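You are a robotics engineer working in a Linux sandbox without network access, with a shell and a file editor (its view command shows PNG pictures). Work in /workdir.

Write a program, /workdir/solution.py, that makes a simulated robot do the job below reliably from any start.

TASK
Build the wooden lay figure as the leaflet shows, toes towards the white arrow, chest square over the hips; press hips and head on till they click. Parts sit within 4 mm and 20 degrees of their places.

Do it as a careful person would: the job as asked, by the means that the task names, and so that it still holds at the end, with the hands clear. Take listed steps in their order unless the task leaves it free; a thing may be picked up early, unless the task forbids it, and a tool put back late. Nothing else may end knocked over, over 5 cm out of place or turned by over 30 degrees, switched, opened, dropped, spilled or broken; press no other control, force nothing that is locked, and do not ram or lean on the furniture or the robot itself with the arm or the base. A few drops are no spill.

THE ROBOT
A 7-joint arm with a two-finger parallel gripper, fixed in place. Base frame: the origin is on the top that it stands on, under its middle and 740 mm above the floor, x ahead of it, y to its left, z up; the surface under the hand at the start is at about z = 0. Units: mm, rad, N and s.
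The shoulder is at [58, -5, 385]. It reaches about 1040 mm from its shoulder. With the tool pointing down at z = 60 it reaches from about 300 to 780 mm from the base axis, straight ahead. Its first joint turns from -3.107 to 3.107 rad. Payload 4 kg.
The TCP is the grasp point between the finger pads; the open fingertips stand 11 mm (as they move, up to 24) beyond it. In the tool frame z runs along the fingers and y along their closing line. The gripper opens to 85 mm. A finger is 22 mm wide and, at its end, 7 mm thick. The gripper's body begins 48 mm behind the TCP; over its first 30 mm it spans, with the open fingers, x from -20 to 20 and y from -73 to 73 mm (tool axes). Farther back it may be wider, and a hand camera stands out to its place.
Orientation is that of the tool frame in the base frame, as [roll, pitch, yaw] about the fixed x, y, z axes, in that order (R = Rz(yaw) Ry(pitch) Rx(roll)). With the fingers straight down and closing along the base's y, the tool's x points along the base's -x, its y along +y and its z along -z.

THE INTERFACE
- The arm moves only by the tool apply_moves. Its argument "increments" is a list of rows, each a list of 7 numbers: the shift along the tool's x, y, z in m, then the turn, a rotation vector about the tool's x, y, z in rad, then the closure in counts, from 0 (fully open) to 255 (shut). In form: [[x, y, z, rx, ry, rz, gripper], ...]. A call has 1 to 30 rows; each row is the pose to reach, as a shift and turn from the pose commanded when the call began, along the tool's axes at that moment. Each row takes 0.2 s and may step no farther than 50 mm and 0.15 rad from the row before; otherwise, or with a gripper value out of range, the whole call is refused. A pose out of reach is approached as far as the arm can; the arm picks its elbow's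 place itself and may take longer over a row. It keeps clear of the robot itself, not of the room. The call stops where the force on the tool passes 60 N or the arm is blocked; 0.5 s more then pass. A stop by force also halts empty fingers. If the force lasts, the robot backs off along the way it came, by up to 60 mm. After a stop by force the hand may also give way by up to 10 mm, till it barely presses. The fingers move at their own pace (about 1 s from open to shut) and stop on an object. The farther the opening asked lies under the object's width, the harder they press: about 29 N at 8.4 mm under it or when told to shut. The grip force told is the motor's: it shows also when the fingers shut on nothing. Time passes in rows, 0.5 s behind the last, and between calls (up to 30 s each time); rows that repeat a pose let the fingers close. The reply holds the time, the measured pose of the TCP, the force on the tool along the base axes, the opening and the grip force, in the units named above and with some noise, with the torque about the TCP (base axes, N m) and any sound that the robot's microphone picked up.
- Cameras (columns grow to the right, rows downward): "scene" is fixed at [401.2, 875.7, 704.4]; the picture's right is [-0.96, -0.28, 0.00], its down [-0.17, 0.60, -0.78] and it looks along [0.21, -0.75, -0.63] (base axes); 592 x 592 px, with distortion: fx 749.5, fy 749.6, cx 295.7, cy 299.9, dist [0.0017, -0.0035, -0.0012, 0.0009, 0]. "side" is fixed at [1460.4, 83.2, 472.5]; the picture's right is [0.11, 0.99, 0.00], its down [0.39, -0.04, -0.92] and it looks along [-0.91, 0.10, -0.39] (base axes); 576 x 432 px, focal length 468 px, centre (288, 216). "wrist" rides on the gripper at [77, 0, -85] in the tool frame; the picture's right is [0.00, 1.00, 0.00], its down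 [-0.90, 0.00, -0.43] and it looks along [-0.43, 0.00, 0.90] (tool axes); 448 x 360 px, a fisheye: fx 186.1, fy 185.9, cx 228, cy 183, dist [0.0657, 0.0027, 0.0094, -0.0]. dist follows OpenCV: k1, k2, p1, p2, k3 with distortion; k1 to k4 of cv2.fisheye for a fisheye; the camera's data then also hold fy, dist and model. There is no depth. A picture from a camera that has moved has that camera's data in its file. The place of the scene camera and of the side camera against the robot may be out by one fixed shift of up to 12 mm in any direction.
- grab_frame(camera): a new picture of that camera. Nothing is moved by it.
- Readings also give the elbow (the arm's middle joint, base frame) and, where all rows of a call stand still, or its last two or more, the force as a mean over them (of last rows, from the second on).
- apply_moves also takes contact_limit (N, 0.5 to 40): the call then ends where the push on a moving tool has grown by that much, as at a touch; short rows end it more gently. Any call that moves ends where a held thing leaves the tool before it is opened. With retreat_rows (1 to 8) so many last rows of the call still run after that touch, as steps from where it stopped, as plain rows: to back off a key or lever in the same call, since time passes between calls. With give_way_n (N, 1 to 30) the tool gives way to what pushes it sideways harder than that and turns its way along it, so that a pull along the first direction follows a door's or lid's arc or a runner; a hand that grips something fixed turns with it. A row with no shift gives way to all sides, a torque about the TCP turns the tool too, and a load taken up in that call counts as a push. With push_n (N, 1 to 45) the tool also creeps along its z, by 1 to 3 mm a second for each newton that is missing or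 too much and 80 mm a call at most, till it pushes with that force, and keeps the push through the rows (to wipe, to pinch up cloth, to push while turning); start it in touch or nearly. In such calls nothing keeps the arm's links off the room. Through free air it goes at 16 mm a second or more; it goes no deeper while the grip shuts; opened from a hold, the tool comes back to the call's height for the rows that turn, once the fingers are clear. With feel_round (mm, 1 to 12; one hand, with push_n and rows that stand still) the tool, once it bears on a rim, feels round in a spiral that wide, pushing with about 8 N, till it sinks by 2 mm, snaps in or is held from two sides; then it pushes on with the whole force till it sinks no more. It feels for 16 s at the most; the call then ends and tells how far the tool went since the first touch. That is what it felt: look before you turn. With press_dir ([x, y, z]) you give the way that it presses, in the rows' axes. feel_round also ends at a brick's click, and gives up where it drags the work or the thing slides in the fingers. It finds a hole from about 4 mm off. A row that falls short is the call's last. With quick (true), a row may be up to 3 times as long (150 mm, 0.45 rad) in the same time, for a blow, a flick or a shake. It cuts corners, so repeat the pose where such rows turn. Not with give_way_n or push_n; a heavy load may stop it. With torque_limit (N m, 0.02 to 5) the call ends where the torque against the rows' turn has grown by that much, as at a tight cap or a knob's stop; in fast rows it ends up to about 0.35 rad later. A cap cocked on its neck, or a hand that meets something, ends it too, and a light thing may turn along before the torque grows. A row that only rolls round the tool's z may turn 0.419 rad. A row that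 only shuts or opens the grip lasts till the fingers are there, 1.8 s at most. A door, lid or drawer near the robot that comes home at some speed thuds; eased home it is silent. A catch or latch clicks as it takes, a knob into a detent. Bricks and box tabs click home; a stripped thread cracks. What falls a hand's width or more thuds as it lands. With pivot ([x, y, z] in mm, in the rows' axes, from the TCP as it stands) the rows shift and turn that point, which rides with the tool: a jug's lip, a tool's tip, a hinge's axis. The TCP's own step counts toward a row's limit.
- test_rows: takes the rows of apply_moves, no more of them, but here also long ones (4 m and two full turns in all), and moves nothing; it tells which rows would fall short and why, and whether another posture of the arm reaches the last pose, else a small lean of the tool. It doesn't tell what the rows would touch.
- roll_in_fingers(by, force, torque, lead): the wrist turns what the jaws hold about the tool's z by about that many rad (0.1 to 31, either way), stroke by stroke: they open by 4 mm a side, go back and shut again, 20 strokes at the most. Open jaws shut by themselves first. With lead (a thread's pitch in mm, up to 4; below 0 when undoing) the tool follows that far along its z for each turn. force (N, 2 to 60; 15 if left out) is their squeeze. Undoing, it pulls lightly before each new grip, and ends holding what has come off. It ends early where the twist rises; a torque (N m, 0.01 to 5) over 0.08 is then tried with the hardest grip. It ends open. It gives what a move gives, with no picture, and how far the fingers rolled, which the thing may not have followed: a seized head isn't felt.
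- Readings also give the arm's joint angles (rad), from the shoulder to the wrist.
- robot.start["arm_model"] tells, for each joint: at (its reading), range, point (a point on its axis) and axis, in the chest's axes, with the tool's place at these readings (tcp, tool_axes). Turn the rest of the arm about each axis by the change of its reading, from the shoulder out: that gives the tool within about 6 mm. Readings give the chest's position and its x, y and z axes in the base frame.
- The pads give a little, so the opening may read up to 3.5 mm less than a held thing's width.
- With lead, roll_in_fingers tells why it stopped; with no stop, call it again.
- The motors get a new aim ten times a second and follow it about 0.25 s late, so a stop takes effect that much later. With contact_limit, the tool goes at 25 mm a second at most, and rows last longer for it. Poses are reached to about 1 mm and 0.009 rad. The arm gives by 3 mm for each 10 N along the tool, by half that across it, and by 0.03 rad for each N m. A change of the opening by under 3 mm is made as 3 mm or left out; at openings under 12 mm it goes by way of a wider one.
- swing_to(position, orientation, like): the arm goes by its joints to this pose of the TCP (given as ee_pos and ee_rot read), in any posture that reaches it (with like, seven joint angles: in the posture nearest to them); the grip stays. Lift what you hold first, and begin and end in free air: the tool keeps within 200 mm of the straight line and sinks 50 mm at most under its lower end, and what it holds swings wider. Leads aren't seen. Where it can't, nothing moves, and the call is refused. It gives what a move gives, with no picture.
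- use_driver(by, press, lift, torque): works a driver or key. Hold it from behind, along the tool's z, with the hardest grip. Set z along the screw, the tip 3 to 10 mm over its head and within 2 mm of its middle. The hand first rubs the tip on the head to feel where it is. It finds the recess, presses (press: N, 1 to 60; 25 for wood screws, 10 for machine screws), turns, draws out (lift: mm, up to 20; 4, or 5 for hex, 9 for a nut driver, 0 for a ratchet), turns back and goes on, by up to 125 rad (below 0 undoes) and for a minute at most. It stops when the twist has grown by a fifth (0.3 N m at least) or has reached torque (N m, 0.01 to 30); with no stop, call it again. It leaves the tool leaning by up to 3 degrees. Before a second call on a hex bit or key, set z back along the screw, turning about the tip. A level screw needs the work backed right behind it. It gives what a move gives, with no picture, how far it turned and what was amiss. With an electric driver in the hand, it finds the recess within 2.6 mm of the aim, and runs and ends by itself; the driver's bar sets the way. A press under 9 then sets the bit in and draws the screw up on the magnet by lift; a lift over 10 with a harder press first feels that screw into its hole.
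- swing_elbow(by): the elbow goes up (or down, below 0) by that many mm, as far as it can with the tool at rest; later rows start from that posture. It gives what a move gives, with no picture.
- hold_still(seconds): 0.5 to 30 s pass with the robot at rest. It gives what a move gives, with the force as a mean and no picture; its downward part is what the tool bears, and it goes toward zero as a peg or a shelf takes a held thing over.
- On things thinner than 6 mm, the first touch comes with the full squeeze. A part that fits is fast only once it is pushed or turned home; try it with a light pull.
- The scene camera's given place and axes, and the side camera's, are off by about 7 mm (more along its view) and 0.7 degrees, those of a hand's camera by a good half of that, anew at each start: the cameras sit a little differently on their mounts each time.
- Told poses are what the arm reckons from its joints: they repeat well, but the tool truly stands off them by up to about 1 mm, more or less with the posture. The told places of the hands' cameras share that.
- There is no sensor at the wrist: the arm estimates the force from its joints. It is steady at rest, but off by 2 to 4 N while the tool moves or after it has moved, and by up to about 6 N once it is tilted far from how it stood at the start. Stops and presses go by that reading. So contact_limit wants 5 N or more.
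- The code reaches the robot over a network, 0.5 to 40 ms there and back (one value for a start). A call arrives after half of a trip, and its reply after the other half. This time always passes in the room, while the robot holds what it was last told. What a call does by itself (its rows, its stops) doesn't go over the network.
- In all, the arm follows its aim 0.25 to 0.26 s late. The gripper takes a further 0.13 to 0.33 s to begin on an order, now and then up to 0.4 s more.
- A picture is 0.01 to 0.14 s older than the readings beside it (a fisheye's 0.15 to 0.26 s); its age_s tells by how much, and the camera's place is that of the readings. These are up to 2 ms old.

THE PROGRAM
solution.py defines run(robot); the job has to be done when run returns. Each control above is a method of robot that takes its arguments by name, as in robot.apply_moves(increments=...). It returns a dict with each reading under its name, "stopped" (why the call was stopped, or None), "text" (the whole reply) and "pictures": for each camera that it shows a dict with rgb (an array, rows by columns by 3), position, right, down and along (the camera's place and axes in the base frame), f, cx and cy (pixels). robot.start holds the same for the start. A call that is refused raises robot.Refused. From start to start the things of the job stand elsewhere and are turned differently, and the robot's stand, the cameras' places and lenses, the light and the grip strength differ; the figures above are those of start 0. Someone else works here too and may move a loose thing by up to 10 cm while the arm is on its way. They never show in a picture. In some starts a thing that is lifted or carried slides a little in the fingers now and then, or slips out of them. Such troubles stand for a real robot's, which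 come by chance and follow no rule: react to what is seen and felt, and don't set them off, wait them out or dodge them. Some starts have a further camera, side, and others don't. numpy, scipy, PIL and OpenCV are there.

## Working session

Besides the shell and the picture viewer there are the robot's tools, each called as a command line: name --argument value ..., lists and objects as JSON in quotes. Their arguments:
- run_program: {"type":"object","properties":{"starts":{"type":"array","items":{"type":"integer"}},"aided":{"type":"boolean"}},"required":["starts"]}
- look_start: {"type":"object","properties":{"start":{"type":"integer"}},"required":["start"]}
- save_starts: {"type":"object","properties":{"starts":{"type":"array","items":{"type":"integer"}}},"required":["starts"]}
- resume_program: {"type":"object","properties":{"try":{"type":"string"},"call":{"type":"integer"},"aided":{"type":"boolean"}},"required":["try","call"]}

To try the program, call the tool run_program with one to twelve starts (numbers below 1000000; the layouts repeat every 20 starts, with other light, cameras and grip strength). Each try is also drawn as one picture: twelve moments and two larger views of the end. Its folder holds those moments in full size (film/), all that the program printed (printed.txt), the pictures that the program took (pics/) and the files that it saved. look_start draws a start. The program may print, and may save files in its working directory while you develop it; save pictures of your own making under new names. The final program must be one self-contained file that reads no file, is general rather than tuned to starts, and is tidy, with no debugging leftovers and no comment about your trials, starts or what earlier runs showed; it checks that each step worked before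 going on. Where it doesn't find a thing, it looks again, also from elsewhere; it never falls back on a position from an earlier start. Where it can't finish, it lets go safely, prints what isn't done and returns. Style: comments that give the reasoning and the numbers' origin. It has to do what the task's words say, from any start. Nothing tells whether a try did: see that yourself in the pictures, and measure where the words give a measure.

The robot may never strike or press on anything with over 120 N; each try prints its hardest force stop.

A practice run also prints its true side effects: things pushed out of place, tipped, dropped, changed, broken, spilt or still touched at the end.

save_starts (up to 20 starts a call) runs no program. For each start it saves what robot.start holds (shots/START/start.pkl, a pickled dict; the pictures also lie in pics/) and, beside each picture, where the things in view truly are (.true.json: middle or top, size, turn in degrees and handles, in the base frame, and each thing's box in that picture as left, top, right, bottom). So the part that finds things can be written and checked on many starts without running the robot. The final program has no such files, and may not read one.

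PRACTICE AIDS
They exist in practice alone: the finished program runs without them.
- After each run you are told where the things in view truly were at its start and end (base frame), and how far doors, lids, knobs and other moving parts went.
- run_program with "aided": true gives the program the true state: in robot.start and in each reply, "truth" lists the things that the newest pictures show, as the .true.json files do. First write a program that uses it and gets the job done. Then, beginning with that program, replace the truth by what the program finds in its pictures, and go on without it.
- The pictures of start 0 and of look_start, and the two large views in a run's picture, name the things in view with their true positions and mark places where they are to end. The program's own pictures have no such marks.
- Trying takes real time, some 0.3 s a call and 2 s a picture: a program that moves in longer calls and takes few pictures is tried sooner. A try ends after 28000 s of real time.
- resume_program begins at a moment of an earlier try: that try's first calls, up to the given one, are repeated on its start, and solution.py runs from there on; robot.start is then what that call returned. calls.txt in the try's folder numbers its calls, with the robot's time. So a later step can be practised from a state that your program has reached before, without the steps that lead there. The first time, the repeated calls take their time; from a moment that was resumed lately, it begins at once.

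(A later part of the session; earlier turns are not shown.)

run_program --starts '[164,167,179,270,165,168,173,175,176,161]'

```text
start 164: the program ran to its end; ended at 4131 s after 3442 calls; force stops 0; side effects: none; picture: runs/034_start164/film.png
truly, at the start (base frame, mm): figure shin middle [684.0, -166.0, 40.0], turned -167.0 degrees; figure thigh middle [818.0, 51.0, 37.0], turned 33.0 degrees; figure shin middle [211.0, 214.0, 9.0], turned 10.0 degrees; figure thigh middle [402.0, 129.0, 37.0], turned -87.0 degrees; figure waist ball middle [859.0, -57.0, 17.0], turned 33.0 degrees; figure chest middle [620.0, 234.0, 34.0], turned -165.0 degrees; figure arm middle [505.0, 363.0, 20.0], turned -92.0 degrees; figure arm middle [475.0, 371.0, 13.0], turned 104.0 degrees; figure hips middle [733.0, -12.0, 19.0], turned -130.0 degrees; figure head middle [318.0, 356.0, 12.0], turned 150.0 degrees; figure stand middle [562.0, 96.0, 80.0], turned 135.0 degrees; lay figure board middle [576.0, 110.0, 55.0], turned 135.0 degrees; lay figure leaflet middle [397.0, -144.0, 133.0], turned 143.0 degrees
truly, at the end (base frame, mm): figure shin middle [562.0, 110.0, 64.0], turned 124.0 degrees; figure thigh middle [553.0, 105.0, 123.0], turned 179.0 degrees; figure shin middle [563.0, 90.0, 56.0], turned -115.0 degrees; figure thigh middle [572.0, 85.0, 115.0], turned 155.0 degrees; figure waist ball middle [859.0, -57.0, 17.0], turned 33.0 degrees; figure chest middle [620.0, 234.0, 34.0], turned -165.0 degrees; figure arm middle [504.0, 363.0, 19.0], turned -89.0 degrees; figure arm middle [475.0, 374.0, 13.0], turned 99.0 degrees; figure hips middle [758.0, -32.0, 19.0], turned -150.0 degrees; figure head middle [318.0, 356.0, 12.0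], turned 150.0 degrees; lay figure leaflet middle [397.0, -144.0, 133.0], turned 143.0 degrees
Setback: the hips did not find its way in.
Setback: the hips did not find its way in.
Setback: the hips did not find its way in.
Setback: the hips slipped out of the fingers.
Setback: the hips did not find its way in.
Setback: the hips did not find its way in.
Setback: the hips did not find its way in.
Setback: the hips did not find its way in.
Setback: the hips did not find its way in.
Setback: the hips did not find its way in.
Setback: the hips did not find its way in.
Setback: the hips did not find its way in.
Setback: the hips did not find its way in.
Setback: the hips did not find its way in.
Setback: the hips did not find its way in.
Not done: shin not home; shin not home; thigh not home; hips not put on; ball not put on; chest not put on; arm not put on; arm not put on; head not put on.

start 167: the program ran to its end; ended at 1265 s after 845 calls; force stops 0; side effects: none; picture: runs/034_start167/film.png
truly, at the start (base frame, mm): figure shin middle [441.0, 57.0, 40.0], turned -29.0 degrees; figure thigh middle [648.0, 73.0, 10.0], turned -76.0 degrees; figure shin middle [363.0, 329.0, 40.0], turned -168.0 degrees; figure thigh middle [385.0, 461.0, 37.0], turned -86.0 degrees; figure waist ball middle [564.0, 32.0, 8.0], turned 139.0 degrees; figure chest middle [581.0, 334.0, 34.0], turned -109.0 degrees; figure arm middle [378.0, 662.0, 15.0], turned 83.0 degrees; figure arm middle [488.0, 555.0, 15.0], turned -116.0 degrees; figure hips middle [663.0, 174.0, 11.0], turned 46.0 degrees; figure head middle [485.0, 605.0, 21.0], turned 50.0 degrees; lay figure leaflet middle [173.0, 415.0, 133.0], turned 82.0 degrees; figure stand middle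 [465.0, 370.0, 80.0], turned 90.0 degrees; lay figure board middle [485.0, 370.0, 55.0], turned 90.0 degrees
truly, at the end (base frame, mm): figure shin middle [475.0, 383.0, 56.0], turned 90.0 degrees; figure thigh middle [465.0, 358.0, 115.0], turned 87.0 degrees; figure shin middle [475.0, 357.0, 56.0], turned 88.0 degrees; figure thigh middle [465.0, 383.0, 115.0], turned 56.0 degrees; figure waist ball middle [465.0, 370.0, 179.0], turned -130.0 degrees; figure chest middle [465.0, 370.0, 212.0], turned -93.0 degrees; figure arm middle [467.0, 400.0, 196.0], turned 88.0 degrees; figure arm middle [464.0, 341.0, 196.0], turned -89.0 degrees; figure hips middle [465.0, 370.0, 194.0], turned 89.0 degrees; figure head middle [465.0, 371.0, 259.0], turned -102.0 degrees; lay figure leaflet middle [173.0, 415.0, 133.0], turned 82.0 degrees; figure stand middle [465.0, 370.0, 80.0], turned 89.0 degrees; lay figure board middle [485.0, 370.0, 55.0], turned 90.0 degrees
Setback: a swing ended early (the held thing left the tool; the commanded pose is now the measured one).
Setback: the hips slipped out of the fingers.
Setback: the arm does not lie as was thought.
Setback: the arm does not lie as was thought.
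The figure is built.

start 179: the program ran to its end; ended at 1251 s after 835 calls; force stops 0; side effects: none; picture: runs/034_start179/film.png
truly, at the start (base frame, mm): figure shin middle [753.0, 71.0, 40.0], turned 57.0 degrees; figure thigh middle [698.0, -60.0, 37.0], turned 28.0 degrees; figure shin middle [566.0, -73.0, 40.0], turned -68.0 degrees; figure thigh middle [605.0, 293.0, 28.0], turned 104.0 degrees; figure waist ball middle [739.0, -37.0, 17.0], turned 124.0 degrees; figure chest middle [689.0, 126.0, 34.0], turned -150.0 degrees; figure arm middle [476.0, 373.0, 15.0], turned 15.0 degrees; figure arm middle [543.0, 370.0, 6.0], turned -142.0 degrees; figure hips middle [735.0, -196.0, 14.0], turned -130.0 degrees; figure head middle [391.0, 368.0, 21.0], turned 41.0 degrees; lay figure leaflet middle [382.0, -139.0, 133.0], turned 142.0 degrees; figure stand middle [562.0, 95.0, 80.0], turned 135.0 degrees; lay figure board middle [576.0, 110.0, 55.0], turned 135.0 degrees
truly, at the end (base frame, mm): figure shin middle [580.0, 95.0, 56.0], turned 133.0 degrees; figure thigh middle [555.0, 107.0, 115.0], turned 162.0 degrees; figure shin middle [563.0, 113.0, 56.0], turned 134.0 degrees; figure thigh middle [573.0, 88.0, 115.0], turned -135.0 degrees; figure waist ball middle [564.0, 97.0, 179.0], turned -7.0 degrees; figure chest middle [564.0, 98.0, 212.0], turned 132.0 degrees; figure arm middle [544.0, 120.0, 196.0], turned 130.0 degrees; figure arm middle [584.0, 76.0, 196.0], turned -47.0 degrees; figure hips middle [564.0, 97.0, 194.0], turned 133.0 degrees; figure head middle [564.0, 98.0, 260.0], turned -107.0 degrees; figure stand middle [564.0, 97.0, 80.0], turned 133.0 degrees; lay figure leaflet middle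 [382.0, -139.0, 133.0], turned 142.0 degrees; lay figure board middle [576.0, 110.0, 55.0], turned 135.0 degrees
Setback: a swing ended early (the held thing left the tool; the commanded pose is now the measured one).
Setback: the arm slipped out of the fingers.
The figure is built.

start 270: the program ran to its end; ended at 1112 s after 774 calls; force stops 0; side effects: none; picture: runs/034_start270/film.png
truly, at the start (base frame, mm): figure shin middle [661.0, 198.0, 9.0], turned -178.0 degrees; figure thigh middle [532.0, 176.0, 37.0], turned -12.0 degrees; figure shin middle [493.0, 507.0, 40.0], turned 121.0 degrees; figure thigh middle [632.0, 515.0, 28.0], turned -31.0 degrees; figure waist ball middle [582.0, 66.0, 17.0], turned -133.0 degrees; figure chest middle [566.0, 315.0, 34.0], turned -111.0 degrees; figure arm middle [381.0, 578.0, 15.0], turned 102.0 degrees; figure arm middle [465.0, 716.0, 6.0], turned -85.0 degrees; figure hips middle [386.0, 200.0, 19.0], turned 144.0 degrees; figure head middle [501.0, 665.0, 21.0], turned -161.0 degrees; yellow t-shirt middle [314.0, -101.0, 32.0], its own corners (two of the hem, then the upper outer ends) [[300.0, -16.0, 2.0], [318.0, -93.0, 1.0], [216.0, -149.0, 1.0], [388.0, -44.0, 1.0]], the middle of its top edge [287.0, -191.0, 2.0], 21% lying open; figure stand middle [465.0, 370.0, 80.0], turned 90.0 degrees; lay figure board middle [485.0, 370.0, 55.0], turned 90.0 degrees
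truly, at the end (base frame, mm): figure shin middle [476.0, 384.0, 56.0], turned 92.0 degrees; figure thigh middle [465.0, 358.0, 115.0], turned 110.0 degrees; figure shin middle [475.0, 358.0, 56.0], turned 95.0 degrees; figure thigh middle [465.0, 383.0, 115.0], turned 179.0 degrees; figure waist ball middle [465.0, 370.0, 179.0], turned -131.0 degrees; figure chest middle [465.0, 370.0, 212.0], turned -91.0 degrees; figure arm middle [467.0, 399.0, 196.0], turned 81.0 degrees; figure arm middle [465.0, 341.0, 196.0], turned -85.0 degrees; figure hips middle [465.0, 370.0, 194.0], turned 90.0 degrees; figure head middle [464.0, 371.0, 259.0], turned -76.0 degrees; lay figure leaflet middle [168.0, 370.0, 133.0], turned 78.0 degrees; figure stand middle [465.0, 370.0, 80.0], turned 90.0 degrees; lay figure board middle [485.0, 370.0, 55.0], turned 90.0 degrees
Setback: the head does not lie as was thought.
The figure is built.

start 165: the program ran to its end; ended at 1112 s after 762 calls; force stops 0; side effects: none; picture: runs/034_start165/film.png
truly, at the start (base frame, mm): figure shin middle [741.0, -52.0, 40.0], turned 150.0 degrees; figure thigh middle [762.0, -208.0, 37.0], turned -37.0 degrees; figure shin middle [544.0, 146.0, 40.0], turned 42.0 degrees; figure thigh middle [572.0, -125.0, 37.0], turned 101.0 degrees; figure waist ball middle [862.0, -114.0, 17.0], turned 59.0 degrees; figure chest middle [663.0, 109.0, 34.0], turned -167.0 degrees; figure arm middle [261.0, 180.0, 14.0], turned 40.0 degrees; figure arm middle [505.0, 231.0, 15.0], turned -132.0 degrees; figure hips middle [747.0, -271.0, 15.0], turned 71.0 degrees; figure head middle [383.0, 221.0, 21.0], turned 128.0 degrees; figure stand middle [562.0, 25.0, 80.0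], turned 135.0 degrees; lay figure board middle [576.0, 39.0, 55.0], turned 135.0 degrees; lay figure leaflet middle [397.0, -190.0, 133.0], turned 128.0 degrees; folded yellow t-shirt middle [121.0, 261.0, 37.0], turned 136.0 degrees
truly, at the end (base frame, mm): figure shin middle [563.0, 42.0, 56.0], turned 135.0 degrees; figure thigh middle [555.0, 35.0, 115.0], turned 97.0 degrees; figure shin middle [581.0, 24.0, 56.0], turned 133.0 degrees; figure thigh middle [573.0, 16.0, 115.0], turned -123.0 degrees; figure waist ball middle [564.0, 26.0, 179.0], turned 8.0 degrees; figure chest middle [564.0, 26.0, 212.0], turned 132.0 degrees; figure arm middle [583.0, 4.0, 196.0], turned -47.0 degrees; figure arm middle [544.0, 47.0, 196.0], turned 133.0 degrees; figure hips middle [564.0, 25.0, 194.0], turned 133.0 degrees; figure head middle [564.0, 25.0, 259.0], turned -90.0 degrees; figure stand middle [564.0, 25.0, 80.0], turned 134.0 degrees; lay figure leaflet middle [397.0, -190.0, 133.0], turned 128.0 degrees; lay figure board middle [576.0, 39.0, 55.0], turned 135.0 degrees
Setback: the ball does not lie as was thought.
The figure is built.

start 168: the program ran to its end; ended at 1210 s after 796 calls; force stops 0; side effects: none; picture: runs/034_start168/film.png
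truly, at the start (base frame, mm): figure shin middle [593.0, 126.0, 40.0], turned 66.0 degrees; figure thigh middle [648.0, 43.0, 10.0], turned -94.0 degrees; figure shin middle [447.0, 162.0, 40.0], turned 10.0 degrees; figure thigh middle [586.0, 388.0, 37.0], turned 121.0 degrees; figure waist ball middle [484.0, -40.0, 17.0], turned -87.0 degrees; figure chest middle [611.0, 311.0, 34.0], turned -179.0 degrees; figure arm middle [437.0, 475.0, 15.0], turned -130.0 degrees; figure arm middle [524.0, 461.0, 15.0], turned -157.0 degrees; figure hips middle [347.0, -48.0, 17.0], turned -116.0 degrees; figure head middle [503.0, 553.0, 21.0], turned -12.0 degrees; lay figure leaflet middle [184.0, 348.0, 133.0], turned 75.0 degrees; folded yellow t-shirt middle [320.0, 750.0, 37.0], turned 91.0 degrees; folded yellow t-shirt middle [310.0, 746.0, 16.0], turned 89.0 degrees; shirt board middle [315.0, 745.0, 3.0], turned 90.0 degrees; figure stand middle [465.0, 270.0, 80.0], turned 90.0 degrees; lay figure board middle [485.0, 270.0, 55.0], turned 90.0 degrees
truly, at the end (base frame, mm): figure shin middle [475.0, 281.0, 56.0], turned 88.0 degrees; figure thigh middle [465.0, 256.0, 115.0], turned -28.0 degrees; figure shin middle [475.0, 256.0, 56.0], turned 89.0 degrees; figure thigh middle [465.0, 282.0, 115.0], turned -78.0 degrees; figure waist ball middle [465.0, 270.0, 179.0], turned 4.0 degrees; figure chest middle [465.0, 269.0, 212.0], turned 90.0 degrees; figure arm middle [464.0, 240.0, 196.0], turned -97.0 degrees; figure arm middle [466.0, 298.0, 196.0], turned 89.0 degrees; figure hips middle [465.0, 269.0, 194.0], turned -89.0 degrees; figure head middle [465.0, 269.0, 260.0], turned -85.0 degrees; figure stand middle [465.0, 269.0, 80.0], turned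 90.0 degrees; lay figure leaflet middle [184.0, 348.0, 133.0], turned 75.0 degrees
Setback: the arm does not lie as was thought.
The figure is built.

start 173: the program ran to its end; ended at 1598 s after 1095 calls; force stops 0; side effects: none; picture: runs/034_start173/film.png
truly, at the start (base frame, mm): figure shin middle [663.0, -134.0, 40.0], turned 1.0 degrees; figure thigh middle [742.0, -136.0, 37.0], turned -162.0 degrees; figure shin middle [560.0, -23.0, 40.0], turned 122.0 degrees; figure thigh middle [685.0, 65.0, 37.0], turned -122.0 degrees; figure waist ball middle [872.0, -71.0, 8.0], turned -20.0 degrees; figure chest middle [614.0, 229.0, 34.0], turned 102.0 degrees; figure arm middle [267.0, 221.0, 14.0], turned 104.0 degrees; figure arm middle [513.0, 354.0, 11.0], turned -113.0 degrees; figure hips middle [597.0, -63.0, 23.0], turned -140.0 degrees; figure head middle [319.0, 359.0, 12.0], turned 87.0 degrees; lay figure leaflet middle [395.0, -160.0, 133.0], turned 119.0 degrees
truly, at the end (base frame, mm): figure shin middle [579.0, 94.0, 56.0], turned 135.0 degrees; figure thigh middle [553.0, 104.0, 115.0], turned 144.0 degrees; figure shin middle [560.0, 112.0, 56.0], turned 144.0 degrees; figure thigh middle [572.0, 86.0, 115.0], turned 152.0 degrees; figure waist ball middle [563.0, 96.0, 179.0], turned 110.0 degrees; figure chest middle [563.0, 95.0, 212.0], turned 136.0 degrees; figure arm middle [584.0, 75.0, 196.0], turned -45.0 degrees; figure arm middle [542.0, 116.0, 196.0], turned 133.0 degrees; figure hips middle [563.0, 95.0, 194.0], turned 136.0 degrees; figure head middle [563.0, 96.0, 260.0], turned -104.0 degrees; figure stand middle [563.0, 95.0, 80.0], turned 136.0 degrees; lay figure board middle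 [576.0, 110.0, 55.0], turned 135.0 degrees
Setback: the ball does not lie as was thought.
Setback: the arm did not find its way in.
Setback: something has been moved.
The figure is built.

start 175: the program ran to its end; ended at 1275 s after 889 calls; force stops 0; side effects: none; picture: runs/034_start175/film.png
truly, at the start (base frame, mm): figure shin middle [363.0, 128.0, 40.0], turned 71.0 degrees; figure thigh middle [645.0, 141.0, 28.0], turned -83.0 degrees; figure shin middle [362.0, 302.0, 40.0], turned -126.0 degrees; figure thigh middle [455.0, 477.0, 37.0], turned 118.0 degrees; figure waist ball middle [579.0, 79.0, 17.0], turned -115.0 degrees; figure chest middle [617.0, 385.0, 34.0], turned -26.0 degrees; figure arm middle [601.0, 699.0, 14.0], turned -32.0 degrees; figure arm middle [397.0, 568.0, 15.0], turned 56.0 degrees; figure hips middle [371.0, 198.0, 14.0], turned 97.0 degrees; figure head middle [520.0, 671.0, 21.0], turned 3.0 degrees; yellow t-shirt middle [314.0, -101.0, 32.0], its own corners (two of the hem, then the upper outer ends) [[300.0, -16.0, 2.0], [318.0, -93.0, 1.0], [216.0, -149.0, 1.0], [388.0, -44.0, 1.0]], the middle of its top edge [287.0, -191.0, 2.0], 21% lying open
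truly, at the end (base frame, mm): figure shin middle [475.0, 383.0, 56.0], turned 91.0 degrees; figure thigh middle [465.0, 384.0, 115.0], turned 124.0 degrees; figure shin middle [476.0, 358.0, 56.0], turned 90.0 degrees; figure thigh middle [465.0, 358.0, 115.0], turned -116.0 degrees; figure waist ball middle [465.0, 371.0, 179.0], turned 10.0 degrees; figure chest middle [465.0, 371.0, 212.0], turned -89.0 degrees; figure arm middle [464.0, 400.0, 196.0], turned 89.0 degrees; figure arm middle [466.0, 341.0, 196.0], turned -87.0 degrees; figure hips middle [465.0, 370.0, 194.0], turned 91.0 degrees; figure head middle [465.0, 371.0, 260.0], turned -102.0 degrees; lay figure leaflet middle [162.0, 397.0, 133.0], turned 88.0 degrees; figure stand middle [465.0, 370.0, 80.0], turned 90.0 degrees; lay figure board middle [485.0, 370.0, 55.0], turned 90.0 degrees
Setback: the fingers did not get hold of the arm.
Setback: the arm met something on its way down.
Setback: a swing ended early (the held thing left the tool; the commanded pose is now the measured one).
Setback: the head slipped out of the fingers.
The figure is built.

start 176: the program ran to its end; ended at 1395 s after 875 calls; force stops 0; side effects: none; picture: runs/034_start176/film.png
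truly, at the start (base frame, mm): figure shin middle [583.0, 147.0, 40.0], turned -36.0 degrees; figure thigh middle [602.0, 57.0, 37.0], turned 163.0 degrees; figure shin middle [528.0, 515.0, 40.0], turned -155.0 degrees; figure thigh middle [586.0, 492.0, 37.0], turned -65.0 degrees; figure waist ball middle [530.0, 147.0, 17.0], turned -103.0 degrees; figure chest middle [585.0, 338.0, 34.0], turned -174.0 degrees; figure arm middle [308.0, 666.0, 6.0], turned -6.0 degrees; figure arm middle [401.0, 680.0, 15.0], turned 16.0 degrees; figure hips middle [620.0, 229.0, 14.0], turned -107.0 degrees; figure head middle [475.0, 633.0, 21.0], turned 147.0 degrees; figure stand middle [465.0, 370.0, 80.0], turned 90.0 degrees; lay figure board middle [485.0, 370.0, 55.0], turned 90.0 degrees; lay figure leaflet middle [181.0, 363.0, 133.0], turned 100.0 degrees
truly, at the end (base frame, mm): figure shin middle [476.0, 358.0, 56.0], turned 90.0 degrees; figure thigh middle [466.0, 357.0, 115.0], turned 56.0 degrees; figure shin middle [476.0, 383.0, 56.0], turned 89.0 degrees; figure thigh middle [466.0, 383.0, 115.0], turned -169.0 degrees; figure waist ball middle [466.0, 370.0, 179.0], turned -12.0 degrees; figure chest middle [465.0, 371.0, 212.0], turned -92.0 degrees; figure arm middle [465.0, 341.0, 196.0], turned -90.0 degrees; figure arm middle [440.0, -24.0, 8.0], turned 128.0 degrees; figure hips middle [466.0, 370.0, 194.0], turned 90.0 degrees; figure head middle [475.0, 633.0, 22.0], turned 145.0 degrees; lay figure leaflet middle [181.0, 363.0, 133.0], turned 100.0 degrees; figure stand middle [466.0, 370.0, 80.0], turned 90.0 degrees
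Setback: a swing ended early (the held thing left the tool; the commanded pose is now the measured one).
Setback: the shin slipped out of the fingers.
Setback: the arm does not lie as was thought.
Setback: the arm slipped out of the fingers.
Setback: the fingers did not get hold of the arm.
Setback: the arm does not lie as was thought.
Setback: the arm does not lie as was thought.
Setback: a swing ended early (the held thing left the tool; the commanded pose is now the measured one).
Setback: the arm slipped out of the fingers.
Not done: arm not put on; head not put on.

start 161: the program ran to its end; ended at 1085 s after 753 calls; force stops 0; side effects: none; picture: runs/034_start161/film.png
truly, at the start (base frame, mm): figure shin middle [497.0, 239.0, 40.0], turned 127.0 degrees; figure thigh middle [440.0, 76.0, 37.0], turned 155.0 degrees; figure shin middle [364.0, 539.0, 40.0], turned 65.0 degrees; figure thigh middle [635.0, 445.0, 28.0], turned 83.0 degrees; figure waist ball middle [490.0, 154.0, 17.0], turned 33.0 degrees; figure chest middle [613.0, 320.0, 34.0], turned 132.0 degrees; figure arm middle [604.0, 633.0, 15.0], turned 60.0 degrees; figure arm middle [424.0, 549.0, 15.0], turned 80.0 degrees; figure hips middle [372.0, 148.0, 16.0], turned -99.0 degrees; figure head middle [500.0, 585.0, 21.0], turned -151.0 degrees; lay figure leaflet middle [170.0, 358.0, 133.0], turned 85.0 degrees; figure stand middle [465.0, 370.0, 80.0], turned 90.0 degrees; lay figure board middle [485.0, 370.0, 55.0], turned 90.0 degrees
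truly, at the end (base frame, mm): figure shin middle [476.0, 383.0, 56.0], turned 90.0 degrees; figure thigh middle [466.0, 357.0, 115.0], turned -97.0 degrees; figure shin middle [476.0, 358.0, 56.0], turned 91.0 degrees; figure thigh middle [466.0, 383.0, 115.0], turned -54.0 degrees; figure waist ball middle [465.0, 370.0, 179.0], turned -87.0 degrees; figure chest middle [465.0, 370.0, 212.0], turned 88.0 degrees; figure arm middle [465.0, 340.0, 196.0], turned -90.0 degrees; figure arm middle [467.0, 399.0, 196.0], turned 88.0 degrees; figure hips middle [466.0, 370.0, 194.0], turned 90.0 degrees; figure head middle [465.0, 370.0, 260.0], turned -90.0 degrees; lay figure leaflet middle [170.0, 358.0, 133.0], turned 85.0 degrees; figure stand middle [466.0, 370.0, 80.0], turned 90.0 degrees; lay figure board middle [485.0, 370.0, 55.0], turned 90.0 degrees
Setback: the thigh does not lie as was thought.
The figure is built.
```

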